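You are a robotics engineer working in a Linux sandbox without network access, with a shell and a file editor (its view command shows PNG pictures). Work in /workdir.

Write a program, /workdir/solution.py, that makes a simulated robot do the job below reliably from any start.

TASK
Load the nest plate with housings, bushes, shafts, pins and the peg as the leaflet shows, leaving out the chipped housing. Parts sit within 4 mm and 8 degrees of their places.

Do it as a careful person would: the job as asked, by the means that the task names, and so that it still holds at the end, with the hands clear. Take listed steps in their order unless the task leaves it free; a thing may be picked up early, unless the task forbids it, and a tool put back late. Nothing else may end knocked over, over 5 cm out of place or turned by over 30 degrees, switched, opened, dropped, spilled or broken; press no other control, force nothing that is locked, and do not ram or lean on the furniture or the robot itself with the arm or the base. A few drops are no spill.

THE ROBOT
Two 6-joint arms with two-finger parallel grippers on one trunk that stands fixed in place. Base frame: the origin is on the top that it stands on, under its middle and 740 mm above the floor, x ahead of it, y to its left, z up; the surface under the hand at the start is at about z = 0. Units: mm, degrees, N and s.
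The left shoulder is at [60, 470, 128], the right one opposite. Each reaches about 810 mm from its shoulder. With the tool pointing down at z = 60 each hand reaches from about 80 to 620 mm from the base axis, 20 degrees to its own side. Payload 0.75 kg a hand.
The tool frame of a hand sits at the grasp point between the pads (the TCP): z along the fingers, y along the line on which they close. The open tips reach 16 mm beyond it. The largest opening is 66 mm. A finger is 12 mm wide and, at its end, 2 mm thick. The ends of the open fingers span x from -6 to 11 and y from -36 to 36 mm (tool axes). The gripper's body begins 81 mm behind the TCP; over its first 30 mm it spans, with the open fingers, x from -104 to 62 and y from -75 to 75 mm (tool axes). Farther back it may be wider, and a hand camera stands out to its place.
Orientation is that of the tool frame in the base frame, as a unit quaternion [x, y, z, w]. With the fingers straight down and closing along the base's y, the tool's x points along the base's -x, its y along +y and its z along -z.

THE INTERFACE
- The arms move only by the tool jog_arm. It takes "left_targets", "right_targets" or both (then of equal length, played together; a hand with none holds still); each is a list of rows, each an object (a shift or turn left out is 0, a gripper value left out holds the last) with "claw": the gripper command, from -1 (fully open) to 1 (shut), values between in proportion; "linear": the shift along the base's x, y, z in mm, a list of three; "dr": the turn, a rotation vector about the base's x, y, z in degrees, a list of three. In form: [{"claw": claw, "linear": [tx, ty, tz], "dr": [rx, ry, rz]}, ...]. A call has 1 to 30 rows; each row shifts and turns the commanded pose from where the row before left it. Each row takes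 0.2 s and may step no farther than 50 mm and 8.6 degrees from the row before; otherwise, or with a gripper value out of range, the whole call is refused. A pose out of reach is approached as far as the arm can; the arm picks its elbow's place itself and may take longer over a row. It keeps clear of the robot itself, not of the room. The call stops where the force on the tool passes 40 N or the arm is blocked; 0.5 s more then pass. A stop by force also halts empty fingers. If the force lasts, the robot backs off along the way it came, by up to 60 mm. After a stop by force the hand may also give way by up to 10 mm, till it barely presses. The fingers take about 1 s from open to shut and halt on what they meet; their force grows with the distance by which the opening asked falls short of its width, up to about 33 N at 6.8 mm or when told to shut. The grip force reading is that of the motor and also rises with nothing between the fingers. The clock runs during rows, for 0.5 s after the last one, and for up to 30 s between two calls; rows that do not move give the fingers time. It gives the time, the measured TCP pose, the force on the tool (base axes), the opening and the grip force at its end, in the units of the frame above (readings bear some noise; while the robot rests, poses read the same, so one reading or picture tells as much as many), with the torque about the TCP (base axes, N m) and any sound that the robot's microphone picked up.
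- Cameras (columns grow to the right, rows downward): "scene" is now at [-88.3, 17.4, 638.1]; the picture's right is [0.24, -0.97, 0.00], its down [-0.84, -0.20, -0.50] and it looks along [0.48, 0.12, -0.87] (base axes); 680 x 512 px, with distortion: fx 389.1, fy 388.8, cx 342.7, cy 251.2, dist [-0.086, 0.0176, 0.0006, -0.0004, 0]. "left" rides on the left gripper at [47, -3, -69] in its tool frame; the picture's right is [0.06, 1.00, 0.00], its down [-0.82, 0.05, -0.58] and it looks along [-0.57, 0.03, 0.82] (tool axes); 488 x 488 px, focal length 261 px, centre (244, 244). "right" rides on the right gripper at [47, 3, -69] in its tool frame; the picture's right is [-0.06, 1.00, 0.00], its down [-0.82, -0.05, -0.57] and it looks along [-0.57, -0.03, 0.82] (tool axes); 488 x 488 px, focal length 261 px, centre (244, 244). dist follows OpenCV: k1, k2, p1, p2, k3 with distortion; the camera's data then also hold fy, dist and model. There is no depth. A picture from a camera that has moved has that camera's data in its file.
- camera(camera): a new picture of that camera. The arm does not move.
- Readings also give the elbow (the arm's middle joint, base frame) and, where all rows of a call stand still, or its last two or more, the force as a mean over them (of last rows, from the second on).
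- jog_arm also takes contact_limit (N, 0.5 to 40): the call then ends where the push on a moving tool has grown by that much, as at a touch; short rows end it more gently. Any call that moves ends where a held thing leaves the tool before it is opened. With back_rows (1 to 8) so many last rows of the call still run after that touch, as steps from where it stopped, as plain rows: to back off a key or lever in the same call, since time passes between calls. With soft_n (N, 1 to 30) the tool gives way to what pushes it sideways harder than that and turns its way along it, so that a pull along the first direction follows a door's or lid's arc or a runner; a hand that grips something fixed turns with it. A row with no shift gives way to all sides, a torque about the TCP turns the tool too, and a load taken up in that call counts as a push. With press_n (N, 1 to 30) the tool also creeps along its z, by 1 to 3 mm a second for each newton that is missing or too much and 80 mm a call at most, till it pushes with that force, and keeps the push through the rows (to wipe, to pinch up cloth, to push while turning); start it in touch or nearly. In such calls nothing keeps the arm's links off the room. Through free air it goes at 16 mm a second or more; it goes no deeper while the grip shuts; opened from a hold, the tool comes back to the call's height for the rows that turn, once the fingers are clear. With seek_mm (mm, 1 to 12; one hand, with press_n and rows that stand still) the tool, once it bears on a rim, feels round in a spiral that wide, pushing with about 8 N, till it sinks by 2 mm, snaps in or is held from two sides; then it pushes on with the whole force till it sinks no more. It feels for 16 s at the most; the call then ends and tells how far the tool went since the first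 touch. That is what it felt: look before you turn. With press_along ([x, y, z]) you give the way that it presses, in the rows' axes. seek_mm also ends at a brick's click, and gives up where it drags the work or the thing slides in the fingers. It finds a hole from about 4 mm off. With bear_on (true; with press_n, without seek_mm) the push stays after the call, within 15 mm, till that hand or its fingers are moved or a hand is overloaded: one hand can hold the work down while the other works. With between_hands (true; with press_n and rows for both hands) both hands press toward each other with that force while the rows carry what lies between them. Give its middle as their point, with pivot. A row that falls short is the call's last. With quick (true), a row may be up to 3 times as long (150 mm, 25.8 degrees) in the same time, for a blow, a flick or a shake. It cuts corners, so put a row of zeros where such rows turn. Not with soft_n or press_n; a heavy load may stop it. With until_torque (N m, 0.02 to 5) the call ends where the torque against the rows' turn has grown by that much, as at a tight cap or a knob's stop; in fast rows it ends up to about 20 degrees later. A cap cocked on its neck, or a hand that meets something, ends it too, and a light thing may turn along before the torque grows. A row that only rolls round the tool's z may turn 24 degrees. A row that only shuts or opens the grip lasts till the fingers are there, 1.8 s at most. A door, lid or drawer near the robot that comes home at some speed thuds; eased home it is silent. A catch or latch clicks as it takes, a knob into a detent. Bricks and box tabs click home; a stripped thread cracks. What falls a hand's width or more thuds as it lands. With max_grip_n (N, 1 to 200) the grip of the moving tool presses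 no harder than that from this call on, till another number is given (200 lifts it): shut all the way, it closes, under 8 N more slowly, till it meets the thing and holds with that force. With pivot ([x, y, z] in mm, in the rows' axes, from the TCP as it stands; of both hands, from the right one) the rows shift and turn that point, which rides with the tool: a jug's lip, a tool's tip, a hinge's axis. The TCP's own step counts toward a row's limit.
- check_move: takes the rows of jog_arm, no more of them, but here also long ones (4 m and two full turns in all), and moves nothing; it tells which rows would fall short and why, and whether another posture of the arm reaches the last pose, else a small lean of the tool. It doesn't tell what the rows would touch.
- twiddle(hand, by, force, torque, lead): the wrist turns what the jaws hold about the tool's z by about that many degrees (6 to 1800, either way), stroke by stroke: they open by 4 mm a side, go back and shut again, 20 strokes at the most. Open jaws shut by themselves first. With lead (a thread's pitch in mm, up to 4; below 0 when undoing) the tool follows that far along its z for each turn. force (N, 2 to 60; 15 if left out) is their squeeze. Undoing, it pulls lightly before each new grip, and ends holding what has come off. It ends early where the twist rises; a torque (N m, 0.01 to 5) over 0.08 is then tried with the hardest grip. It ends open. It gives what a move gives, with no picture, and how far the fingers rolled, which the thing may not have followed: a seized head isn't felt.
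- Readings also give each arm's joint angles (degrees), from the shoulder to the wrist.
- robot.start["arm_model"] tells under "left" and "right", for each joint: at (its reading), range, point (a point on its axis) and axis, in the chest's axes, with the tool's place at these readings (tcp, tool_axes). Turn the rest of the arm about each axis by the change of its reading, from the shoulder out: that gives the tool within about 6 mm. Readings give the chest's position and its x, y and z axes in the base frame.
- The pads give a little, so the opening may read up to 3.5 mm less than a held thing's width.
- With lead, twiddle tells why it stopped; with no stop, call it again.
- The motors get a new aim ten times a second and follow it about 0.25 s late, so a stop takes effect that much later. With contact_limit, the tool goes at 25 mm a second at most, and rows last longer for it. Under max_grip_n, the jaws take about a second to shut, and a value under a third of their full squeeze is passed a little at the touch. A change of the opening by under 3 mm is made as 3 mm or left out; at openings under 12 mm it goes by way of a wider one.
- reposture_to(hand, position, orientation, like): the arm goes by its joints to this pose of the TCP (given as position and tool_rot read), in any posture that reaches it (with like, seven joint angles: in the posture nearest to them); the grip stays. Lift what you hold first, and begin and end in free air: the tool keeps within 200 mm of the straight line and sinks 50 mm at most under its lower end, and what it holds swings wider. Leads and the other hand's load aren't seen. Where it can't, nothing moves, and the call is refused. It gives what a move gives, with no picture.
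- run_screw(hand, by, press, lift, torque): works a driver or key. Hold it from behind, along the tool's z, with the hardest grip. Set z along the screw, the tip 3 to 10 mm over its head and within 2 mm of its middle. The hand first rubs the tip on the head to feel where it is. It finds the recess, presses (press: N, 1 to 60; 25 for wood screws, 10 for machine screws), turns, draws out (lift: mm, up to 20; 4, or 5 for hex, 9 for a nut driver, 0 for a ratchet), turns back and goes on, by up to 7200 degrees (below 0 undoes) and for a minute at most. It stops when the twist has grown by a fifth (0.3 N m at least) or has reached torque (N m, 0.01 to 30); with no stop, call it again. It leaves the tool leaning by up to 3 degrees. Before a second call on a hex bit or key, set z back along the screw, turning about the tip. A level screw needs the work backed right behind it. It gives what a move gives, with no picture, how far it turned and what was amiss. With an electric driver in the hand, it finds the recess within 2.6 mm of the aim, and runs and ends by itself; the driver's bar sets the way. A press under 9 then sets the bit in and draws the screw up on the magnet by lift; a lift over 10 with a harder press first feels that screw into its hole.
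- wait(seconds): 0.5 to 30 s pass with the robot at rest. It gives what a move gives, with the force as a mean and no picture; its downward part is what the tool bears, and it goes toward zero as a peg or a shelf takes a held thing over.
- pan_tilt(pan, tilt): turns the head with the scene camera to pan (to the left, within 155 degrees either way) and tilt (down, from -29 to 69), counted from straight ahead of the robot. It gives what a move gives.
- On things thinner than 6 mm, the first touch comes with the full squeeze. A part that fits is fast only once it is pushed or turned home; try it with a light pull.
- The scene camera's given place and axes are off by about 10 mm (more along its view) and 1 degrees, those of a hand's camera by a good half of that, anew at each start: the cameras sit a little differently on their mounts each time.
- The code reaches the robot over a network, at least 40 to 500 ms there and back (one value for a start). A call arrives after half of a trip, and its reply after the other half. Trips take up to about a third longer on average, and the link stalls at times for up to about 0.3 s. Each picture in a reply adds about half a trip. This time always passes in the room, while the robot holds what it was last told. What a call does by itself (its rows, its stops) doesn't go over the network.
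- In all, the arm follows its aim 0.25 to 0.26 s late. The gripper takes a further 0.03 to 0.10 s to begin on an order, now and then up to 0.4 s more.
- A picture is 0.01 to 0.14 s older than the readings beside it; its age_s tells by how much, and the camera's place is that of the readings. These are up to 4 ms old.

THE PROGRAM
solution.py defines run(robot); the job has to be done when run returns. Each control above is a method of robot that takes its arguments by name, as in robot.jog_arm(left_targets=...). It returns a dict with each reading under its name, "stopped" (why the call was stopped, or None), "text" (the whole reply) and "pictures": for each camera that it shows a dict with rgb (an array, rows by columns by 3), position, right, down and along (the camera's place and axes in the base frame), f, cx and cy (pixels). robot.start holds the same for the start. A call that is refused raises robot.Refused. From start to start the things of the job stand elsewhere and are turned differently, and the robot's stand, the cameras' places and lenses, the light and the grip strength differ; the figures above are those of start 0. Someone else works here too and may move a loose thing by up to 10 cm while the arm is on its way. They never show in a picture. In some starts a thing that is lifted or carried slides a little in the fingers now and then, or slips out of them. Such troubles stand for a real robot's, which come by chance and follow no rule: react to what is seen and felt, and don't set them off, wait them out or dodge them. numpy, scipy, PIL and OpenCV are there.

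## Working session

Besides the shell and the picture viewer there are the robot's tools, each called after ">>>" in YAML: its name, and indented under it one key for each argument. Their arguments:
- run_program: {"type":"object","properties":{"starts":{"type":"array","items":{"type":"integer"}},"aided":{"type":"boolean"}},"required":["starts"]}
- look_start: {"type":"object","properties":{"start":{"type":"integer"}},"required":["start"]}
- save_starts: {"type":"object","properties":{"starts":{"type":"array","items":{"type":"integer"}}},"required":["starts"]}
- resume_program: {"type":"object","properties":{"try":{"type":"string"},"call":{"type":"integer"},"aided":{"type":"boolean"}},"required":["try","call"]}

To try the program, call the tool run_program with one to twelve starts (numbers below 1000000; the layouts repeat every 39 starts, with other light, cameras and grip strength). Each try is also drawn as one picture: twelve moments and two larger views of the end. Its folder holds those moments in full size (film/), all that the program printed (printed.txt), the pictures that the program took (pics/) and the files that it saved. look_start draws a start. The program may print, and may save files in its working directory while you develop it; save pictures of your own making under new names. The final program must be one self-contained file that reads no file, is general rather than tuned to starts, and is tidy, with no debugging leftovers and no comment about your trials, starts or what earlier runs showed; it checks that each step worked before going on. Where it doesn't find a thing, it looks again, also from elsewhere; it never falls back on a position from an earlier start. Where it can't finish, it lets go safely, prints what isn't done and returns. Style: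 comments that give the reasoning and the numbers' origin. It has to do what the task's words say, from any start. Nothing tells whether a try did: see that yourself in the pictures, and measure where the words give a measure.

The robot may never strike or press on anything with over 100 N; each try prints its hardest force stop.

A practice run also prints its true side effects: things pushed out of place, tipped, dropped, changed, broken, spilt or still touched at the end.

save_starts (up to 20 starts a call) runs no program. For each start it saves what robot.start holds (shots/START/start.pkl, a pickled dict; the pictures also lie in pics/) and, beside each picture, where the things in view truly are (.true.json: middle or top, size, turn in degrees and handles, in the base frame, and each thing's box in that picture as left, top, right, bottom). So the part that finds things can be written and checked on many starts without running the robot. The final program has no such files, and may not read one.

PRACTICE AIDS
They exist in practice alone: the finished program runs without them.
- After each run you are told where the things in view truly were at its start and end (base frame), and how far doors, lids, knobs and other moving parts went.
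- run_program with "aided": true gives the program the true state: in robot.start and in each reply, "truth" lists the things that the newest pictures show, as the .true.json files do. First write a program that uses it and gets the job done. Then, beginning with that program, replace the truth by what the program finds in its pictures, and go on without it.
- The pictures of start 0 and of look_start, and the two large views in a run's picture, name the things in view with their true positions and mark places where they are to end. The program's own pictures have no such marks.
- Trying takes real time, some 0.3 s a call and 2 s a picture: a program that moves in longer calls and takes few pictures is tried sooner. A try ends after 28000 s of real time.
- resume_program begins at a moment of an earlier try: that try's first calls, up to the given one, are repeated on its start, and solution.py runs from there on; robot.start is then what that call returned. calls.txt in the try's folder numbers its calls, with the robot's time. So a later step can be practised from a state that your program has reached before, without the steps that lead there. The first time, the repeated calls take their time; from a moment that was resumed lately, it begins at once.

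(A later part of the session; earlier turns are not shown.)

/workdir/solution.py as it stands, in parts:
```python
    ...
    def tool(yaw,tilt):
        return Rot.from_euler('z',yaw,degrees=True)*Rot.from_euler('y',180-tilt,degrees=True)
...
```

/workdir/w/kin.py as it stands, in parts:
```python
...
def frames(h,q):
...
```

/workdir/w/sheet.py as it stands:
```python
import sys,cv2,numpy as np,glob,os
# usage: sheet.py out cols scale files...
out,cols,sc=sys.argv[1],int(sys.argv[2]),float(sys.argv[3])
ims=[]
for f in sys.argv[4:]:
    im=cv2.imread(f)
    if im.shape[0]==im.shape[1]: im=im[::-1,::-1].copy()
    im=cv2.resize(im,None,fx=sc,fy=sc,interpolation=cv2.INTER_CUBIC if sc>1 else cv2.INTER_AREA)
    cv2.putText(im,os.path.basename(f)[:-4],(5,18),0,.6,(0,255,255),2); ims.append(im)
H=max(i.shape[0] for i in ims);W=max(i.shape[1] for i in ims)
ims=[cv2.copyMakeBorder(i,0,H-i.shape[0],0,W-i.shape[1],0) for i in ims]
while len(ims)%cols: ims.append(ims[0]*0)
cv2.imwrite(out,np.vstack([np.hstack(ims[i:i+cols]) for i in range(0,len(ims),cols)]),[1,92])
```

View /workdir/w/a.jpg

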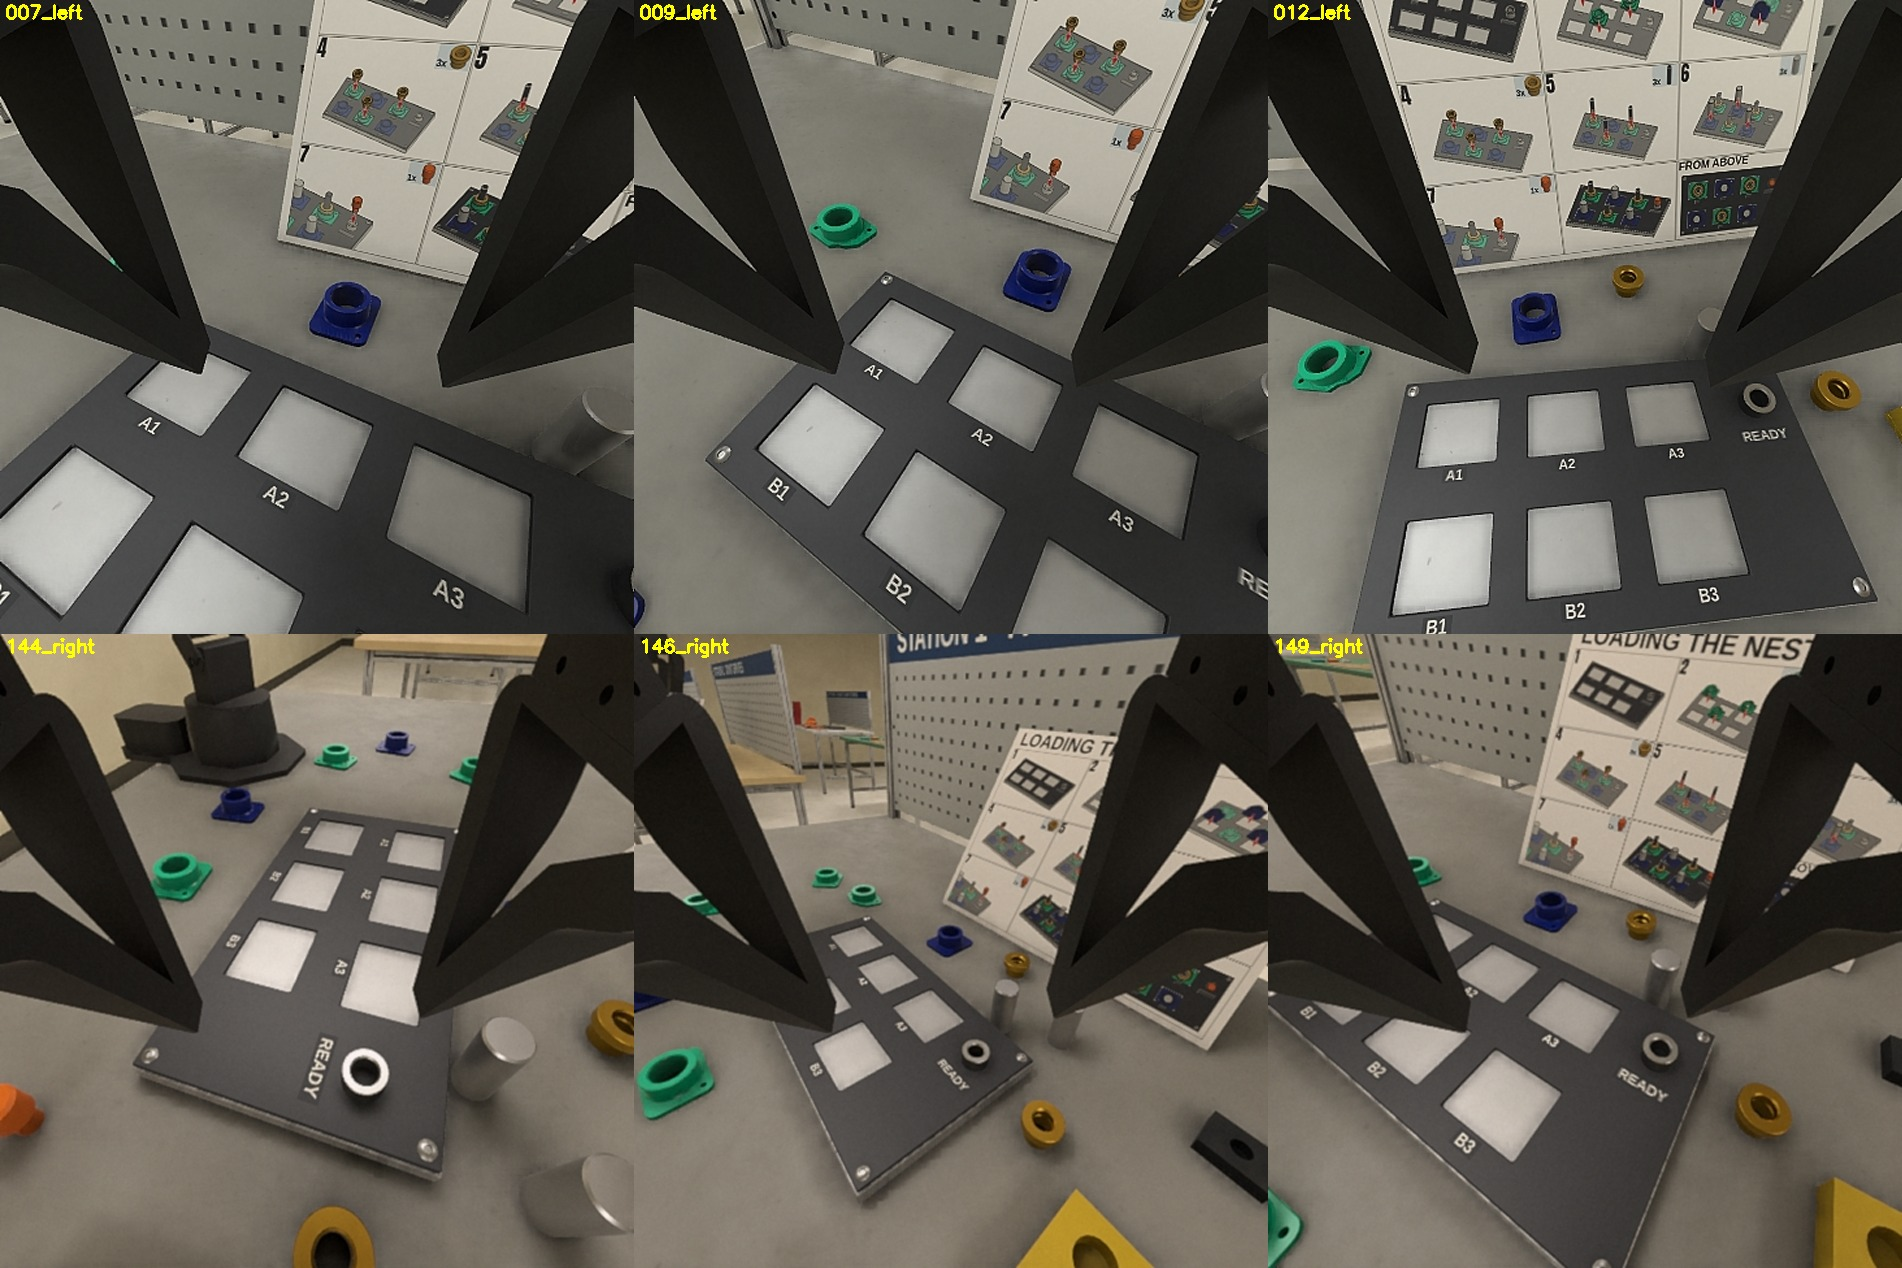

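```bash
cd /workdir; cat > w/vis.py <<'E'
import numpy as np,cv2,pickle
from scipy.spatial.transform import Rotation as Rot
def camR(p):
    R=np.array([p['right'],p['down'],p['along']],float).T
    u,s,v=np.linalg.svd(R); return u@v
def proj(p,P,R=None,t=None):
    R=camR(p) if R is None else R; t=p['position'] if t is None else t
    X=(np.asarray(P,float)-t)@R
    x=X[...,0]/X[...,2];y=X[...,1]/X[...,2]
    if 'dist' in p:
        k1,k2,p1,p2,k3=p['dist']; r=x*x+y*y; g=1+k1*r+k2*r*r+k3*r**3
        x,y=x*g+2*p1*x*y+p2*(r+2*x*x),y*g+p1*(r+2*y*y)+2*p2*x*y
    return np.stack([p['f']*x+p['cx'],p.get('fy',p['f'])*y+p['cy']],-1)
def ortho(p,x0,x1,y0,y1,z,sc,R=None,t=None):
    X,Y=np.meshgrid(np.arange(x1,x0,-1/sc),np.arange(y1,y0,-1/sc),indexing='ij')
    uv=proj(p,np.stack([X,Y,X*0+z],-1),R,t).astype(np.float32)
    im=cv2.remap(p['rgb'][:,:,::-1].copy(),uv[...,0],uv[...,1],cv2.INTER_CUBIC)
    return im
def grid(im,x0,x1,y0,y1,sc,st=50):
    for x in range(int(np.ceil(x0/st))*st,x1,st):
        cv2.line(im,(0,int((x1-x)*sc)),(12,int((x1-x)*sc)),(0,0,255),1);cv2.putText(im,str(x),(14,int((x1-x)*sc)),0,.4,(0,0,255))
    for y in range(int(np.ceil(y0/st))*st,y1,st):
        cv2.line(im,(int((y1-y)*sc),0),(int((y1-y)*sc),12),(0,0,255),1);cv2.putText(im,str(y),(int((y1-y)*sc),24),0,.4,(0,0,255))
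    return im
E
python3 - <<'E'
import sys; sys.path.insert(0,'/workdir/w')
from vis import *
L=pickle.load(open('/workdir/runs/005_start78/log.pkl','rb'))
p=[l for l in L if l[0]=='cam'][0][2]
im=ortho(p,-150,750,-700,700,12,1.25)
cv2.imwrite('/workdir/w/a.jpg',grid(im,-150,750,-700,700,1.25))
E
```

```text
(no output)
```

View /workdir/w/a.jpg

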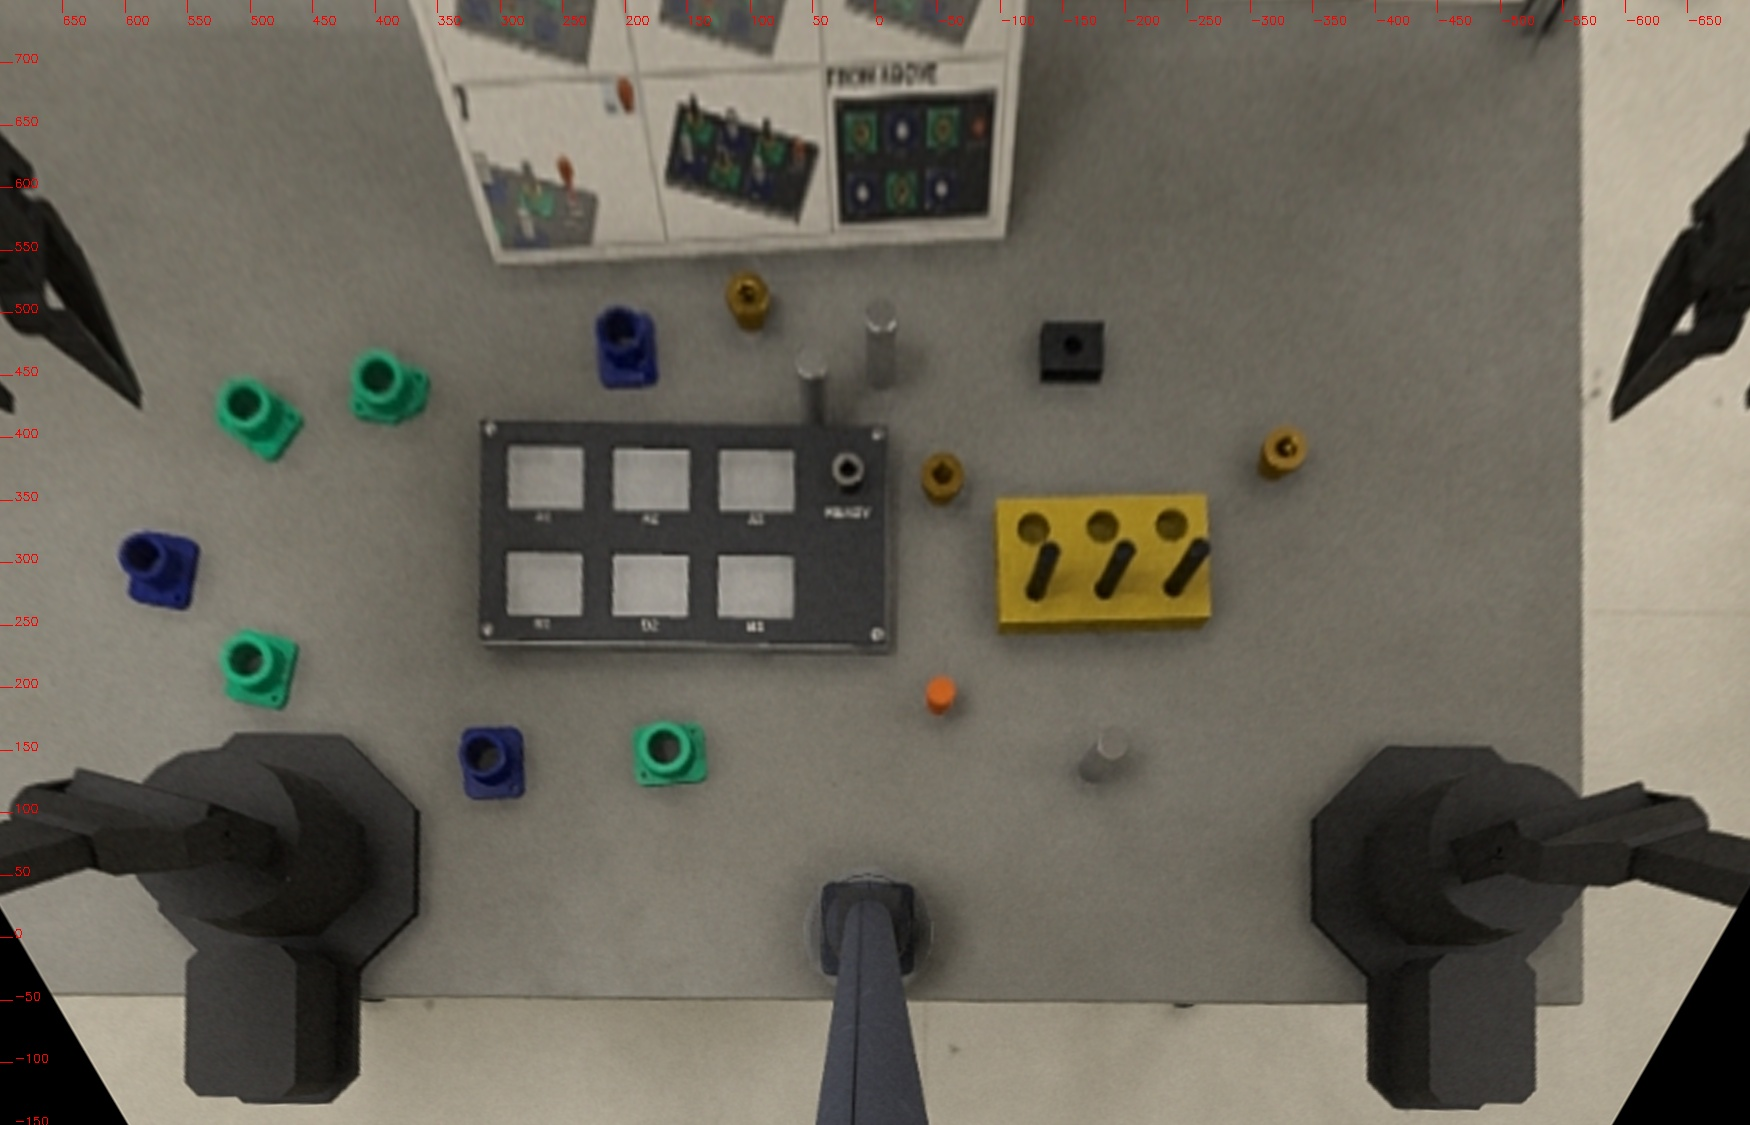

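```bash
cd /workdir; cat > w/platecal.py <<'E'
import sys; sys.path.insert(0,'/workdir/w')
from vis import *
from kin import *
from scipy.optimize import least_squares
from scipy.ndimage import gaussian_filter1d,map_coordinates
np.set_printoptions(precision=2,suppress=True,linewidth=200)
# plate frame: origin middle of pockets at top face
def model(g,c):
    a,b,pu,pv,d,u0,u1,v0,v1=g
    P=[];N=[];K=[]
    for u in(pu/2,-pu/2):
        for v in(pv,0,-pv):
            for n,hl,hw in(((1,0),a/2,b/2),((-1,0),a/2,b/2),((0,1),b/2,a/2),((0,-1),b/2,a/2)):
                n=np.array(n,float);t=np.array([-n[1],n[0]])
                for s in np.linspace(-.75,.75,8):
                    q=np.array([u,v])+n*hl+t*s*hw
                    wall=(c[:2]-q)@n<0
                    P.append([*q,-d if wall else 0]);N.append([*-n,0]);K.append(int(wall))
    for n,A,B in(((1,0),(u1,v0),(u1,v1)),((-1,0),(u0,v0),(u0,v1)),((0,1),(u0,v1),(u1,v1)),((0,-1),(u0,v0),(u1,v0))):
        for s in np.linspace(.08,.92,20):
            q=np.array(A)*(1-s)+np.array(B)*s
            P.append([*q,0]);N.append([*n,0]);K.append(3 if (c[:2]-q)@n>0 else 2)
    return np.array(P),np.array(N,float),np.array(K)
def search(gray,uv,n,rng):
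    s=np.arange(-rng-2,rng+2.01,.5)
    X=uv[:,None]+n[:,None]*s[None,:,None]
    pr=map_coordinates(gray,[X[...,1],X[...,0]],order=1,mode='nearest')
    g=gaussian_filter1d(pr,1.2,axis=1,order=1)*2
    g[:,:4]=0;g[:,-4:]=0
    k=g.argmax(1).clip(1,len(s)-2);i=np.arange(len(k))
    a,b,c=g[i,k-1],g[i,k],g[i,k+1]
    off=s[k]+.25*(a-c)/np.minimum(a-2*b+c,-1e-6)
    return off,b,(k>4)&(k<len(s)-5)
def pockets(p):
    g=cv2.GaussianBlur(p['rgb'].astype(np.float32).mean(2),(0,0),1)
    out=[]
    for th in(80,100,120):
        n,lab,st,ce=cv2.connectedComponentsWithStats((g>th).astype(np.uint8))
        for i in range(1,n):
            if not 250<st[i,4]<25000: continue
            c=cv2.findContours((lab==i).astype(np.uint8),0,1)[0][0]
            ap=cv2.approxPolyDP(c,.03*cv2.arcLength(c,True),True)
            x,y,w,h,_=st[i]
            if len(ap)==4 and x>0 and y>0 and x+w<488 and y+h<488 and abs(cv2.contourArea(ap)/cv2.contourArea(c)-1)<.1 and all(np.linalg.norm(ce[i]-o[0])>8 for o in out): out.append((ce[i],ap[:,0]))
    return out
G0=np.array([51,61,85,85,3,-90,90,-190,137.])
def fit(p,R,t,g,rngs,mask):
    gray=p['rgb'].astype(np.float32).mean(2)
    for rng in rngs:
        P,N,K=model(g,t); T=np.cross(N,[0,0,1.])
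        uv=proj(p,P,R,t);tt=proj(p,P+T*.5,R,t)-uv;n=tt[:,::-1]*[1,-1];n/=np.linalg.norm(n,axis=1)[:,None]
        n*=np.sign(((proj(p,P+N*.5,R,t)-uv)*n).sum(1))[:,None]
        off,stg,ok=search(gray,uv,n,rng)
        ok&=(stg>4)&(uv>4).all(1)&(uv<483).all(1)&(((P-t)@R)[:,2]>20)&(K<3)
        iu=uv.round().astype(int).clip(0,487); ok&=~mask[iu[:,1],iu[:,0]]
        m=uv+n*off[:,None]
        def res(x): return ((proj(p,P[ok],R@Rot.from_rotvec(x[:3]/200).as_matrix(),t+x[3:])-m[ok])*n[ok]).sum(1)
        if ok.sum()<30: return None
        s=least_squares(lambda x:np.r_[res(x),x/20],np.zeros(6),loss='cauchy',f_scale=max(.4,rng/6))
        r=res(s.x);R=R@Rot.from_rotvec(s.x[:3]/200).as_matrix();t=t+s.x[3:]
    idx=np.where(ok)[0][abs(r)<1.2]
    return R,t,idx,m[idx],n[idx],np.median(abs(r)),ok.sum()
def load(run):
    L=pickle.load(open(f'/workdir/runs/{run}/log.pkl','rb'))
    return [(l[1],l[2],L[i-1][4],L[i-1][2],L[i-1][3]) for i,l in enumerate(L) if l[0]=='cam' and l[1]!='scene']
if __name__=='__main__':
  O=np.array([330,180,12.]);out={}
  for run in['005_start0','005_start39','005_start78']:
    D=load(run);res=[]
    masks={h:cv2.dilate((np.percentile([d[1]['rgb'].mean(2) for d in D if d[0]==h],90,axis=0)<62).astype(np.uint8),np.ones((9,9)))>0 for h in('left','right')}
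    for h,p,r,pc,Rc in D:
        R=camR(p);t=p['position']-O
        pk=pockets(p)
        C=np.array([[u,v,0] for u in(42.5,-42.5) for v in(85,0,-85)])
        uv=proj(p,C,R,t)
        best=None
        for c,_ in pk:
            for u in uv:
                d=c-u
                if np.linalg.norm(d)>50: continue
                sc=sum(np.exp(-(np.linalg.norm(uv+d-cc,axis=1).min()/12)**2) for cc,_ in pk)-np.linalg.norm(d)/60
                if best is None or sc>best[0]: best=(sc,d,u)
        if best is None: print('none');continue
        v=lambda u:np.r_[(u-244)/p['f'],1]
        Rr=Rot.align_vectors([v(best[2])],[v(best[2]+best[1])])[0].as_matrix()
        f=fit(p,R@Rr,t,G0,[12,10,8,5,3,2,2],masks[h])
        if f is None or len(f[2])<.75*f[6]: print('bad',h,None if f is None else (len(f[2]),f[6]));continue
        res.append((h,p,r,pc,Rc,f))
    out[run]=(res,masks)
    print(run,len(res),np.mean([x[5][5] for x in res]))
  pickle.dump(out,open('/workdir/w/pc.pkl','wb'))
E
python3 w/platecal.py
```

```text
none
005_start0 59 0.21593141237649868
005_start39 60 0.21618080808466802
005_start78 60 0.2294895955152635
```

```bash
cd /workdir; cat > w/platecal2.py <<'E'
import sys; sys.path.insert(0,'/workdir/w')
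from platecal import *
out=pickle.load(open('/workdir/w/pc.pkl','rb'))
g=G0.copy()
for rnd in range(2):
  for run,(res,masks) in out.items():
   for hh in('left','right'):
    # Schur solve on geometry: a,b,pu,d,u0,u1,v0,v1,bias,f
    H=np.zeros((10,10));B=np.zeros(10)
    for h,p,r,pc,Rc,f in res:
        if h!=hh: continue
        R,t,idx,m,n=f[:5]
        def rs(x):
            gg=g.copy();gg[[0,1,2,4,5,6,7,8]]+=x[6:14]
            P=model(gg,t)[0][idx]
            pp=dict(p);pp['f']=p['f']+x[15]
            return ((proj(pp,P,R@Rot.from_rotvec(x[:3]/200).as_matrix(),t+x[3:6])-m)*n).sum(1)+x[14]
        r0=rs(np.zeros(16));J=np.array([(rs(e*1e-3)-r0)/1e-3 for e in np.eye(16)]).T
        w=1/(1+(r0/.5)**2)
        A=J.T@(J*w[:,None]);b=J.T@(r0*w);Ai=np.linalg.inv(A[:6,:6])
        H+=A[6:,6:]-A[6:,:6]@Ai@A[:6,6:];B+=b[6:]-A[6:,:6]@Ai@b[:6]
    x=-np.linalg.solve(H+np.eye(10)*1e-2,B)
    gg=g.copy();gg[[0,1,2,4,5,6,7,8]]+=x[:8]
    print(run,hh,gg,x[8:])
    out[run+hh+'g']=gg if False else None; out.pop(run+hh+'g') if False else None
  break
E
sed -i '/out\[run+hh/d' w/platecal2.py; python3 w/platecal2.py
```

```text
005_start0 left [  50.59   60.57   85.91   85.      1.62  -89.17   90.04 -190.91  137.  ] [-0.06  0.79]
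005_start0 right [  50.72   60.73   85.91   85.      1.96  -89.21   89.29 -190.63  137.62] [0.01 0.14]
005_start39 left [  50.57   60.54   85.91   85.      1.62  -89.15   90.22 -190.95  137.02] [-0.06  0.84]
005_start39 right [  50.68   60.67   85.91   85.      1.91  -89.33   89.13 -190.61  137.67] [ 0.01 -0.06]
005_start78 left [  50.59   60.58   85.89   85.      1.69  -89.03   89.39 -190.8   136.98] [0.04 0.67]
005_start78 right [  50.69   60.7    85.97   85.      1.83  -89.31   89.26 -190.61  137.88] [-0.08  0.19]
```

```bash
cd /workdir; cat > w/armcal.py <<'E'
import sys; sys.path.insert(0,'/workdir/w')
from platecal import *
import platecal
out=pickle.load(open('/workdir/w/pc.pkl','rb'))
G1=np.array([50.62,60.62,85.91,85,1.75,-89.2,89.5,-190.7,137.4])
data={}
for run,(res,masks) in out.items():
    rows=[]
    for h,p,r,pc,Rc,f in res:
        f=fit(p,f[0],f[1],G1,[2,2],masks[h])
        pr=np.array(r[h+'_position']);Rr=Rot.from_quat(r[h+'_tool_rot']).as_matrix()
        q=q6(h,r[h+'_joint angles'])
        rows.append(dict(h=h,R=f[0],t=f[1],Rn=camR(p),tn=p['position'],pr=pr,Rr=Rr,q=q,qc=ik(h,pc,Rc),n=len(f[2])))
    data[run]=rows
    for h in('left','right'):
        M=np.array([np.r_[d['Rr'].T@(d['tn']-d['pr']),Rot.from_matrix(d['Rr'].T@d['Rn']).as_rotvec(degrees=True)] for d in rows if d['h']==h])
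        print(run,h,'mount',M.mean(0),M.std(0))
pickle.dump(data,open('/workdir/w/ac.pkl','wb'))
for d in data['005_start0'][::3]:
    print(d['h'][0],np.degrees(d['q']).round(),'dt',d['t']+[330,180,12]-d['tn'],'dR(base)',Rot.from_matrix(d['R']@d['Rn'].T).as_rotvec(degrees=True),'dR(tool)',d['Rr'].T@Rot.from_matrix(d['R']@d['Rn'].T).as_rotvec(degrees=True))
E
python3 w/armcal.py
```

```text
005_start0 left mount [ 46.71  -3.15 -67.76 -28.07 -26.41  83.7 ] [0.35 0.43 0.2  0.07 0.05 0.07]
005_start0 right mount [ 46.75   3.04 -67.91 -26.91 -28.58  90.24] [0.26 0.27 0.22 0.08 0.09 0.06]
005_start39 left mount [ 46.96  -3.37 -67.76 -27.97 -26.54  83.7 ] [0.59 0.41 0.21 0.11 0.11 0.08]
005_start39 right mount [ 46.77   2.91 -67.8  -26.81 -28.47  90.37] [0.23 0.34 0.2  0.12 0.06 0.06]
005_start78 left mount [ 46.58  -2.62 -67.74 -28.11 -26.44  83.59] [0.32 0.5  0.21 0.06 0.06 0.04]
005_start78 right mount [ 47.16   3.29 -67.94 -26.88 -28.51  90.16] [0.26 0.2  0.2  0.07 0.05 0.04]
l [-52.  12.  91.  10.  74. -75.] dt [ 1.85  2.62 -0.  ] dR(base) [-0.64 -0.62  2.3 ] dR(tool) [ 0.4  -0.33 -2.41]
l [-48.   0. 100.  -1.  81.  39.] dt [ 3.02  4.05 -0.16] dR(base) [-1.18 -0.2   2.45] dR(tool) [-0.12 -1.25 -2.42]
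l [-41.  15.  70.  -1.  96.  30.] dt [3.63 3.68 0.32] dR(base) [-1.05 -0.4   2.26] dR(tool) [-0.04 -1.18 -2.23]
l [-49.  23.  74.  -1.  85.  65.] dt [4.19 4.91 0.01] dR(base) [-1.29  0.15  2.36] dR(tool) [-0.4  -1.32 -2.32]
l [-44.   0.  94.  -1.  88.  46.] dt [ 3.19  3.8  -0.3 ] dR(base) [-1.16 -0.32  2.42] dR(tool) [-0.29 -1.26 -2.37]
l [-53.  12.  79.  -6.  82.  31.] dt [2.93 4.74 0.27] dR(base) [-1.13  0.12  2.37] dR(tool) [-0.14 -1.16 -2.36]
l [-62.  24.  76.  -1.  80.  -4.] dt [ 2.86  3.59 -0.26] dR(base) [-0.92 -0.27  2.38] dR(tool) [ 0.28 -0.94 -2.37]
l [-58.   1.  89.  -1.  90.   0.] dt [ 2.45  3.66 -0.26] dR(base) [-0.97 -0.35  2.36] dR(tool) [ 0.22 -1.05 -2.34]
l [-68. -19. 121.   6.  59. -18.] dt [ 1.22  4.75 -1.19] dR(base) [-1.35  0.3   2.4 ] dR(tool) [ 0.17 -0.92 -2.6 ]
l [-55.  18.  72.   1.  90. -88.] dt [3.58 2.59 1.19] dR(base) [-0.26 -0.14  2.3 ] dR(tool) [ 0.26  0.08 -2.3 ]
r [67.  6. 85. -5. 70. 17.] dt [ 11.44   1.07 -10.13] dR(base) [-3.66 -5.16  3.88] dR(tool) [ 4.7  -0.41 -5.72]
r [68. 38. 58.  3. 66. -6.] dt [ 9.27  2.57 -9.51] dR(base) [-3.25 -5.14  4.32] dR(tool) [ 4.14  1.7  -5.96]
r [ 77.  36.  55. -10.  73.  33.] dt [ 8.79  1.75 -9.68] dR(base) [-2.84 -5.41  3.77] dR(tool) [ 4.33 -1.71 -5.46]
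r [ 71.  40.  52. -17.  78.  61.] dt [  6.19   2.48 -10.21] dR(base) [-3.77 -4.85  3.65] dR(tool) [ 3.21 -3.93 -5.04]
r [64. 26. 75. -1. 61.  6.] dt [ 9.1   1.81 -9.91] dR(base) [-3.8  -4.93  4.7 ] dR(tool) [ 4.38  0.72 -6.42]
r [71. 17. 75. -0. 70.  3.] dt [11.47  1.7  -9.83] dR(base) [-3.06 -5.3   3.95] dR(tool) [ 4.47  0.87 -5.69]
r [ 64.  34.  62.   6.  78. -29.] dt [10.74  2.71 -8.04] dR(base) [-3.21 -4.54  4.53] dR(tool) [ 3.73  3.52 -5.02]
r [63. 32. 54. -2. 85. 18.] dt [ 7.89  2.03 -9.52] dR(base) [-3.87 -4.53  3.42] dR(tool) [ 5.28 -0.43 -4.38]
r [ 56.  11.  81.  13.  73. -36.] dt [12.26  2.16 -9.97] dR(base) [-3.72 -4.52  4.23] dR(tool) [ 2.91  3.85 -5.37]
r [68. 39. 55.  2. 68. -1.] dt [ 9.1   2.45 -9.85] dR(base) [-3.23 -5.14  4.21] dR(tool) [ 4.38  1.27 -5.82]
```

```bash
cd /workdir; cat > w/armcal2.py <<'E'
import sys; sys.path.insert(0,'/workdir/w')
from platecal import *
data=pickle.load(open('/workdir/w/ac.pkl','rb'))
# nominal mount from the resting start pictures
MT={}
for h in('left','right'):
    M=[]
    for s in range(39):
        d=pickle.load(open(f'/workdir/shots/{s}/start.pkl','rb'));p=d['pictures'][h]
        Rr=np.array(d['arm_model'][h]['tool_axes']).T
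        M.append(np.r_[Rr.T@(p['position']-d[h+'_position']),Rot.from_matrix(Rr.T@camR(p)).as_rotvec()])
    M=np.array(M);MT[h]=M.mean(0);print(h,MT[h][:3],np.round(MT[h][3:],4).tolist(),M.std(0)*[1,1,1,57,57,57])
def prep(d):
    h=d['h'];Rt=d['Rn']@Rot.from_rotvec(MT[h][3:]).as_matrix().T;pt=d['tn']-Rt@MT[h][:3]
    q=ik(h,pt,Rt);d['qi']=q
    p,R,P,A=frames(h,q)
    # gravity torque with guessed masses
    ms=[(1,(P[1]+P[2])/2,.8),(2,P[2]+(P[3]-P[2])*.6,.9),(5,P[4]+R[:,2]*90,.9)]
    tau=np.zeros(6)
    for j in range(6):
        for k,c,m in ms:
            if k>=j: tau[j]+=np.cross(c-P[j],[0,0,-9.81*m])@A[j]/1000
    d['tau']=tau
for run in data:
    for d in data[run]: prep(d)
def fitrun(rows,terms,verbose=True):
    names={'off':6,'mount':6,'grav':4,'back':6,'sin':12,'gain':6,'base':5,'len':4}
    n=sum(names[t] for t in terms)
    def unpack(x):
        o={};i=0
        for t in terms:o[t]=x[i:i+names[t]];i+=names[t]
        return o
    def res(x):
        Rp=rz(np.radians(x[3]));out=[]
        for d in rows:
            h=d['h'];o=unpack(x[5:5+n] if h=='left' else x[5+n:])
            q=d['qi'].copy();dq=o['off'].copy()
            if 'grav' in o: dq[1:5]+=o['grav']*d['tau'][1:5]
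            if 'back' in o: dq+=o['back']*np.tanh((d['qc']-d['qi']+[0,0,.007,0,0,0])/.004)
            if 'sin' in o: dq+=o['sin'][:6]*np.sin(q)+o['sin'][6:]*np.cos(q)
            if 'gain' in o: dq+=o['gain']*q
            p,R,P,A=frames(h,q+np.radians(dq))
            if 'len' in o: p=p+o['len'][0]*(P[2]-P[1])/306+o['len'][1]*A[3]+o['len'][2]*A[1]+o['len'][3]*A[4]
            if 'base' in o:
                Rb=Rot.from_rotvec([*o['base'][3:],0],degrees=True).as_matrix();p=SH[h]+Rb@(p-SH[h])+o['base'][:3];R=Rb@R
            t=p+R@(MT[h][:3]+o['mount'][:3]);Rc=R@Rot.from_rotvec(o['mount'][3:],degrees=True).as_matrix()@Rot.from_rotvec(MT[h][3:]).as_matrix()
            tm=Rp@d['t']*x[4]+x[:3];Rm=Rp@d['R']
            out.append(np.r_[tm-t,Rot.from_matrix(Rm@Rc.T).as_rotvec(degrees=True)*3.5])
        return np.array(out)
    x0=np.r_[330,180,12,0,1,np.zeros(2*n)]
    s=least_squares(lambda x:np.r_[res(x).ravel(),x[5:]*.1],x0,loss='soft_l1')
    r=res(s.x)
    print(terms,'rms',np.sqrt((r**2).mean(0))/[1,1,1,3.5,3.5,3.5],'plate',s.x[:4],round(s.x[4],4))
    if verbose:
        for i,h in enumerate('lr'): print('   ',h,unpack(s.x[5+i*n:5+i*n+n]))
if __name__=='__main__':
  for run in data:
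    print(run)
    for terms in(['off','mount'],['off','mount','grav'],['off','mount','grav','back'],['off','mount','grav','back','sin','base','len']):
        fitrun(data[run],terms,len(terms)==4)
E
python3 w/armcal2.py
```

```text
left [ 47.03  -2.97 -67.84] [-0.4899, -0.4613, 1.46] [0.49 0.55 0.17 0.07 0.05 0.06]
right [ 47.02   2.9  -67.94] [-0.4688, -0.4976, 1.5747] [0.3  0.34 0.18 0.06 0.05 0.06]
005_start0
['off', 'mount'] rms [0.43 0.26 0.39 0.06 0.09 0.05] plate [324.43 172.59  15.87  -0.55] 1.0032
['off', 'mount', 'grav'] rms [0.43 0.27 0.36 0.06 0.09 0.05] plate [324.65 172.61  16.36  -0.54] 1.0029
['off', 'mount', 'grav', 'back'] rms [0.43 0.27 0.36 0.06 0.09 0.05] plate [324.59 172.65  16.61  -0.55] 1.003
    l {'off': array([-0.37,  0.19,  0.65, -0.55, -0.6 , -0.97]), 'mount': array([ 0.96,  0.17, -5.97, -0.31, -0.5 , -1.16]), 'grav': array([-0.02, -0.17, -0.49,  0.08]), 'back': array([-0.  ,  0.  , -0.01, -0.01, -0.05,  0.02])}
    r {'off': array([ 1.26,  0.42, -0.68, -5.04,  0.93, -1.41]), 'mount': array([ 2.74, -0.66,  1.24,  0.2 , -0.1 , -0.72]), 'grav': array([-0.01,  0.16, -0.21, -0.42]), 'back': array([-0.02, -0.  , -0.01,  0.14, -0.02, -0.05])}
['off', 'mount', 'grav', 'back', 'sin', 'base', 'len'] rms [0.28 0.22 0.27 0.05 0.07 0.04] plate [324.94 172.45  15.03  -0.43] 1.0045
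005_start39
['off', 'mount'] rms [0.42 0.25 0.37 0.06 0.09 0.05] plate [324.22 173.07  15.71  -0.55] 1.0031
['off', 'mount', 'grav'] rms [0.41 0.26 0.34 0.06 0.1  0.05] plate [324.39 173.14  16.05  -0.54] 1.003
['off', 'mount', 'grav', 'back'] rms [0.41 0.26 0.34 0.06 0.09 0.05] plate [324.38 173.15  16.1   -0.53] 1.0032
    l {'off': array([-0.36,  0.13,  0.6 , -0.38, -0.59, -0.04]), 'mount': array([-2.44,  2.31, -0.74, -0.64, -0.18, -1.79]), 'grav': array([-0.01, -0.14, -0.31,  0.15]), 'back': array([-0.01,  0.  ,  0.  , -0.  , -0.03,  0.  ])}
    r {'off': array([ 1.34,  0.39, -1.17, -5.21,  0.85, -1.08]), 'mount': array([-0.27, -0.4 , -2.51,  0.08, -0.43, -0.76]), 'grav': array([-0.01,  0.26, -0.24, -0.46]), 'back': array([-0.02,  0.  , -0.01,  0.04, -0.02, -0.02])}
['off', 'mount', 'grav', 'back', 'sin', 'base', 'len'] rms [0.26 0.21 0.26 0.05 0.06 0.04] plate [324.58 172.59  15.21  -0.42] 1.0051
005_start78
['off', 'mount'] rms [0.48 0.3  0.5  0.06 0.09 0.06] plate [324.35 172.21  16.02  -0.69] 1.0035
['off', 'mount', 'grav'] rms [0.47 0.3  0.45 0.06 0.09 0.06] plate [324.58 172.37  16.74  -0.67] 1.003
['off', 'mount', 'grav', 'back'] rms [0.45 0.29 0.45 0.06 0.09 0.05] plate [324.68 172.35  16.59  -0.68] 1.0037
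    l {'off': array([-0.54,  0.16,  0.48, -0.45, -0.46, -1.09]), 'mount': array([ 0.38, -0.21, -2.94, -0.68,  0.27, -0.93]), 'grav': array([-0.  , -0.16, -0.45,  0.01]), 'back': array([ 0.01,  0.01,  0.03, -0.01, -0.01,  0.03])}
    r {'off': array([ 1.2 ,  0.53, -1.6 , -5.1 ,  0.98, -2.2 ]), 'mount': array([  2.24,  -3.05, -13.06,  -0.71,  -0.58,   0.36]), 'grav': array([-0.01,  0.35, -0.69, -0.92]), 'back': array([ 0.02,  0.01,  0.03,  0.07,  0.03, -0.04])}
['off', 'mount', 'grav', 'back', 'sin', 'base', 'len'] rms [0.25 0.23 0.3  0.06 0.06 0.05] plate [325.65 171.47  15.99  -0.51] 1.0064
```

```bash
cd /workdir
mkdir -p src; cat > src/10_geometry.py <<'E'
import cv2
import numpy as np
from scipy.ndimage import gaussian_filter1d, map_coordinates
from scipy.optimize import least_squares
from scipy.spatial.transform import Rotation

# ---------------------------------------------------------------- poses
# A pose is a 4 x 4 matrix; lengths are in mm and angles in degrees.

UP = np.array([0.0, 0.0, 1.0])


def pose(position=(0, 0, 0), rotation=np.eye(3)):
    matrix = np.eye(4)
    matrix[:3, :3], matrix[:3, 3] = rotation, position
    return matrix


def about_y(angle):
    c, s = np.cos(np.radians(angle)), np.sin(np.radians(angle))
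    return np.array([[c, 0, s], [0, 1, 0], [-s, 0, c]])


def about_z(angle):
    c, s = np.cos(np.radians(angle)), np.sin(np.radians(angle))
    return np.array([[c, -s, 0], [s, c, 0], [0, 0, 1]])


def turned(vector):
    return cv2.Rodrigues(np.radians(np.array(vector, float)))[0]


def turn_of(rotation):
    return Rotation.from_matrix(rotation).as_rotvec(degrees=True)


def inverse(frame):
    return pose(-frame[:3, :3].T @ frame[:3, 3], frame[:3, :3].T)


def placed(frame, points):
    return np.asarray(points, float) @ frame[:3, :3].T + frame[:3, 3]


def nudged(frame, step):
    """The pose shifted by step[:3] and turned by step[3:], both in its own axes."""
    return frame @ pose(step[:3], turned(step[3:]))


def step_between(a, b):
    """The step that nudges pose a into pose b."""
    relative = inverse(a) @ b
    return np.r_[relative[:3, 3], turn_of(relative[:3, :3])]


def shifted(frame, shift):
    return pose(frame[:3, 3] + shift, frame[:3, :3])


def standing(x, y, z=0.0, yaw=0.0):
    return pose((x, y, z), about_z(yaw))


def bearing(vector):
    return np.degrees(np.arctan2(vector[1], vector[0]))


def yaw_of(frame):
    return bearing(frame[:3, 0])


def lean_of(frame):
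    return np.degrees(np.arccos(np.clip(frame[2, 2], -1, 1)))


def wrapped(angle, period=360.0):
    return (angle + period / 2) % period - period / 2


def apart(a, b):
    """Distance of two poses as seen from above."""
    return np.linalg.norm(a[:2, 3] - b[:2, 3])


def hand_pose(position, heading, tilt=0.0):
    """Fingers down, the camera looking toward heading, the tips swung that way by tilt."""
    return pose(position, about_z(heading) @ about_y(180 - tilt))


def heading_of(hand):
    return bearing(hand[:3, 1]) - 90


E
cat > src/20_arm.py <<'E'
# ---------------------------------------------------------------- arms

# Link lengths and joint ranges, as robot.start["arm_model"] gives them.
UPPER_ARM, FOREARM, HAND = np.array([60.0, 0.0, 300.0]), 300.0, 199.7
JOINT_LOW = np.array([-175, -104, 2, -175, -105, -175.0])
JOINT_HIGH = np.array([175, 70, 178, 175, 126, 175.0])
OPEN = 66.0
# Measured: friction holds each joint this far behind its command while it moves slowly.
PLAY = np.array([0.42, 0.62, 0.55, 0.8, 0.7, 0.5])


def forward(shoulder, joints):
    """Tool pose for the six joint angles."""
    frame = about_z(joints[0]) @ about_y(joints[1])
    elbow = shoulder + frame @ UPPER_ARM
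    frame = frame @ about_y(joints[2])
    wrist = elbow + FOREARM * frame[:, 2]
    frame = frame @ about_z(joints[3]) @ about_y(joints[4]) @ about_z(joints[5])
    return pose(wrist + HAND * frame[:, 2], frame)


def backward(shoulder, tool):
    """Joint angles (elbow up) for a tool pose; beyond reach, those of the stretched arm."""
    wrist = tool[:3, 3] - HAND * tool[:3, 2] - shoulder
    upper, crank = np.linalg.norm(UPPER_ARM), np.arctan2(UPPER_ARM[0], UPPER_ARM[2])
    bend = np.arccos(np.clip((wrist @ wrist - upper ** 2 - FOREARM ** 2) / (2 * upper * FOREARM), -1, 1))
    lift = (np.arctan2(np.hypot(*wrist[:2]), wrist[2])
            - np.arctan2(FOREARM * np.sin(bend), upper + FOREARM * np.cos(bend)))
    arm = np.r_[bearing(wrist), np.degrees([lift - crank, bend + crank])]
    rest = (about_z(arm[0]) @ about_y(arm[1] + arm[2])).T @ tool[:3, :3]
    return np.r_[arm, bearing(rest[:, 2]), lean_of(rest), bearing([-rest[2, 0], rest[2, 1]])]


def read_pose(reading, side):
    return pose(reading[side + "_position"], Rotation.from_quat(reading[side + "_tool_rot"]).as_matrix())


def camera_pose(picture):
    axes = np.array([picture["right"], picture["down"], picture["along"]], float).T
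    return pose(picture["position"], Rotation.from_matrix(axes).as_matrix())


E
cat > build.py <<'E'
import sys,glob
parts=sorted(glob.glob('/workdir/src/*.py'))+sys.argv[1:]
open('/workdir/solution.py','w').write(''.join(open(p).read() for p in parts).rstrip()+'\n')
E
cat > w/ex1.py <<'E'
import pickle
LOG=[]
def run(robot):
    st=robot.start
    SH={'left':np.array([60,470,128.]),'right':np.array([60,-470,128.])}
    OFF={'left':np.array([-.37,.19,1.0,-.55,-.6,-1.5]),'right':np.array([1.26,.42,-.68,-5.04,.93,-1.4])}
    cmd={h:read_pose(st,h) for h in SH}
    claw={h:-1 for h in SH}
    def go(h,T,w=None,hold=1,raw=False):
        if not raw: T=forward(SH[h],backward(SH[h],T)-OFF[h])
        if w is not None: claw[h]=1-2*w/66
        d=T[:3,3]-cmd[h][:3,3]; rv=turn_of(T[:3,:3]@cmd[h][:3,:3].T)
        n=int(max(1,np.ceil(np.linalg.norm(d)/35),np.ceil(np.linalg.norm(rv)/8)))
        rows=[dict(linear=(d/n).tolist(),dr=(rv/n).tolist(),claw=claw[h]) for i in range(n)]+[dict(claw=claw[h]) for i in range(hold)]
        r=robot.jog_arm(**{h+'_targets':rows}); cmd[h]=T
        if 'reach' in r['text'] or r['stopped']: print('!!',len(LOG),r['stopped'],[l for l in r['text'].split('\n') if 'reach' in l])
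        r=dict(r); r.pop('truth',None); LOG.append(('go',h,T,r))
    def cam(c,tag=''):
        r=robot.camera(camera=c); LOG.append(('cam',c,r['pictures'][c],tag))
    def rep(h,T):
        r=robot.reposture_to(hand=h,position=T[:3,3].tolist(),orientation=Rotation.from_matrix(T[:3,:3]).as_quat().tolist())
        cmd[h]=T; r=dict(r); r.pop('truth',None); LOG.append(('go',h,T,r)); print(r['text'][:600])
    rep('right',hand_pose([250,-520,250],-15)); rep('left',hand_pose([250,520,250],15))
    def orbit(h,c,yaws,z,tag,back=10):
        for y in yaws:
            go(h,hand_pose(np.array([c[0],c[1],z])+about_z(y)@[back,0,0],y)); cam(h,tag)
    # plate views for calibration
    for h,s in(('left',1),('right',-1)):
        for p,y,t in ([((300,200,170),-10,0),((330,230,150),-80,0),((280,150,200),40,0),((330,270,140),-60,25),((230,200,130),-20,20),((370,200,130),-110,0)] if s>0 else [((270,20,160),40,0),((300,30,150),100,0),((260,40,190),20,10),((320,80,150),70,25),((250,60,130),45,20),((320,20,130),125,0)]):
            go(h,hand_pose(p,y,t)); cam(h,'plate')
        if s>0:
            orbit(h,(430,385),[-100,-50,0,50,100],60,'chip')
            go(h,hand_pose([420,440,110],50))
            orbit(h,(422,501),[50,0,-50],50,'green')
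            go(h,hand_pose([360,540,110],0))
            orbit(h,(297,577),[-20,30,80],50,'blue')
            go(h,hand_pose([300,400,110],0))
            for w in(66,50,36,24,12,0): go(h,cmd[h],w,hold=4,raw=True); cam(h,'finger')
            go(h,hand_pose([250,520,250],15),66)
    h='right'
    go(h,hand_pose([340,0,120],70))
    orbit(h,(372,23),[30,70,110],75,'socket',0)
    go(h,hand_pose([373,-58,110],70))
    orbit(h,(373,-58),[20,70,120],50,'bush',0)
    go(h,hand_pose([192,-57,120],70))
    orbit(h,(192,-57),[20,70,120],60,'peg',0)
    go(h,hand_pose([143,-186,120],70))
    orbit(h,(143,-186),[20,70,120],85,'pin',0)
    go(h,hand_pose([282,-190,130],70))
    orbit(h,(282,-190),[100,50,0],100,'shaft',0)
    go(h,hand_pose([250,-330,120],0))
    for w in(66,50,36,24,12,0): go(h,cmd[h],w,hold=4,raw=True); cam(h,'finger')
    # joint sweeps
    for T in (hand_pose([300,-30,130],50),hand_pose([250,-330,130],30)):
        go(h,T,66)
        q=backward(SH[h],cmd[h])
        for d in [1]*7+[-1]*9+[1]*6:
            q=q+d*np.array([.4,.4,-.4,.5,.5,.5]); go(h,forward(SH[h],q),hold=0,raw=True); LOG.append(('sweep',))
    go('right',hand_pose([300,-130,160],0))
    go('left',hand_pose([300,170,260],-90,50)); cam('left','side'); cam('scene','side')
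    go('right',hand_pose([300,-130,160],90)); cam('left','side'); cam('scene','side')
    pickle.dump(LOG,open('log.pkl','wb'))
E
python3 build.py w/ex1.py
```

```text
(no output)
```

>>> run_program:
  starts: [78]

```text
start 78: the program ran to its end; ended at 210 s after 165 calls; force stops 0; side effects: none; picture: runs/006_start78/film.png
truly, at the start (base frame, mm): printed housing middle [150.0, 164.0, 10.0], turned -85.0 degrees; printed housing middle [142.0, 308.0, 12.0], turned -177.0 degrees; flanged bush middle [398.0, -336.0, 11.0], turned -54.0 degrees; steel shaft middle [280.0, -134.0, 38.0], turned -88.0 degrees; thick pin middle [143.0, -186.0, 29.0], turned 103.0 degrees; printed housing middle [217.0, 497.0, 10.0], turned -12.0 degrees; printed housing middle [297.0, 577.0, 12.0], turned -9.0 degrees; flanged bush middle [515.0, 100.0, 11.0], turned 11.0 degrees; steel shaft middle [282.0, -190.0, 38.0], turned -88.0 degrees; thick pin middle [468.0, -8.0, 29.0], turned -134.0 degrees; printed housing middle [422.0, 501.0, 10.0], turned 55.0 degrees; printed housing middle [484.0, 201.0, 12.0], turned -175.0 degrees; flanged bush middle [373.0, -58.0, 11.0], turned 105.0 degrees; steel shaft middle [284.0, -246.0, 38.0], turned -88.0 degrees; thick pin middle [431.0, 45.0, 29.0], turned -13.0 degrees; ready peg middle [192.0, -57.0, 17.0], turned 63.0 degrees
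truly, at the end (base frame, mm): printed housing middle [150.0, 164.0, 10.0], turned -85.0 degrees; printed housing middle [142.0, 308.0, 12.0], turned -177.0 degrees; flanged bush middle [398.0, -336.0, 11.0], turned -54.0 degrees; steel shaft middle [280.0, -134.0, 38.0], turned -88.0 degrees; thick pin middle [143.0, -186.0, 29.0], turned 103.0 degrees; printed housing middle [217.0, 497.0, 10.0], turned -12.0 degrees; printed housing middle [297.0, 577.0, 12.0], turned -9.0 degrees; flanged bush middle [515.0, 100.0, 11.0], turned 11.0 degrees; steel shaft middle [282.0, -190.0, 38.0], turned -88.0 degrees; thick pin middle [468.0, -8.0, 29.0], turned -134.0 degrees; printed housing middle [422.0, 501.0, 10.0], turned 55.0 degrees; printed housing middle [484.0, 201.0, 12.0], turned -175.0 degrees; flanged bush middle [363.0, -61.0, 11.0], turned 107.0 degrees; steel shaft middle [284.0, -246.0, 38.0], turned -88.0 degrees; thick pin middle [431.0, 45.0, 29.0], turned -13.0 degrees; ready peg middle [192.0, -57.0, 17.0], turned 63.0 degrees
t: 2.3
left_position: [300.9, 291.0, 344.5]
left_tool_rot: [0.001, 1.0, 0.005, -0.008]
left_wrist_force: [0.9, -1.0, 0.7]
left_moment: [0.05, 0.02, 0.02]
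left_width: 66.1
left_finger_force: 0.1
left_joint angles: [36.6, -6.4, 0.0, 74.6, 0.1, 112.9, 36.4]
left_elbow: [81.0, 454.9, 433.0]
right_position: [251.3, -518.6, 247.8]
right_tool_rot: [0.128, 0.992, 0.001, -0.005]
right_wrist_force: [2.7, 1.1, 1.1]
right_moment: [0.03, 0.05, -0.06]
right_width: 66.1
right_finger_force: 0.1
right_joint angles: [-14.3, -30.1, 0.0, 114.3, 0.0, 96.4, 0.4]
right_elbow: [-36.1, -446.1, 416.9]
chest position: [
t: 4.2
left_position: [250.8, 518.7, 247.8]
left_tool_rot: [-0.13, 0.992, 0.001, -0.007]
left_wrist_force: [3.3, -0.2, 1.8]
left_moment: [-0.1, 0.04, 0.08]
left_width: 66.1
left_finger_force: 0.0
left_joint angles: [-14.1, -30.1, 0.0, 114.3, -0.2, 96.5, 0.7]
left_elbow: [-36.0, 446.1, 418.0]
right_position: [251.1, -518.6, 247.3]
right_tool_rot: [0.128, 0.992, 0.001, -0.005]
right_wrist_force: [2.7, 0.2, 0.6]
right_moment: [0.09, 0.05, -0.04]
right_width: 66.1
right_finger_force: 0.0
right_joint angles: [-14.3, -30.1, 0.0, 114.4, 0.0, 96.3, 0.4]
right_elbow: [-36.1, -446.1, 416.9]
chest positi
```

```bash
cd /workdir; python3 - <<'E'
import pickle,cv2,numpy as np
L=pickle.load(open('runs/006_start78/log.pkl','rb'))
def sheet(tags,out,cols,sc):
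    ims=[cv2.resize((l[2]['rgb'][::-1,::-1,::-1] if l[1]!='scene' else l[2]['rgb'][:488,130:618,::-1]).copy(),None,fx=sc,fy=sc,interpolation=cv2.INTER_CUBIC) for l in L if l[0]=='cam' and l[3] in tags]
    while len(ims)%cols: ims.append(ims[0]*0)
    cv2.imwrite(out,np.vstack([np.hstack(ims[i:i+cols]) for i in range(0,len(ims),cols)]),[1,92])
sheet(['chip','green','blue'],'w/a.jpg',4,1.0)
sheet(['socket','bush','peg','pin','shaft'],'w/b.jpg',4,1.0)
sheet(['side','finger'],'w/c.jpg',4,1.0)
E
```

```text
(no output)
```

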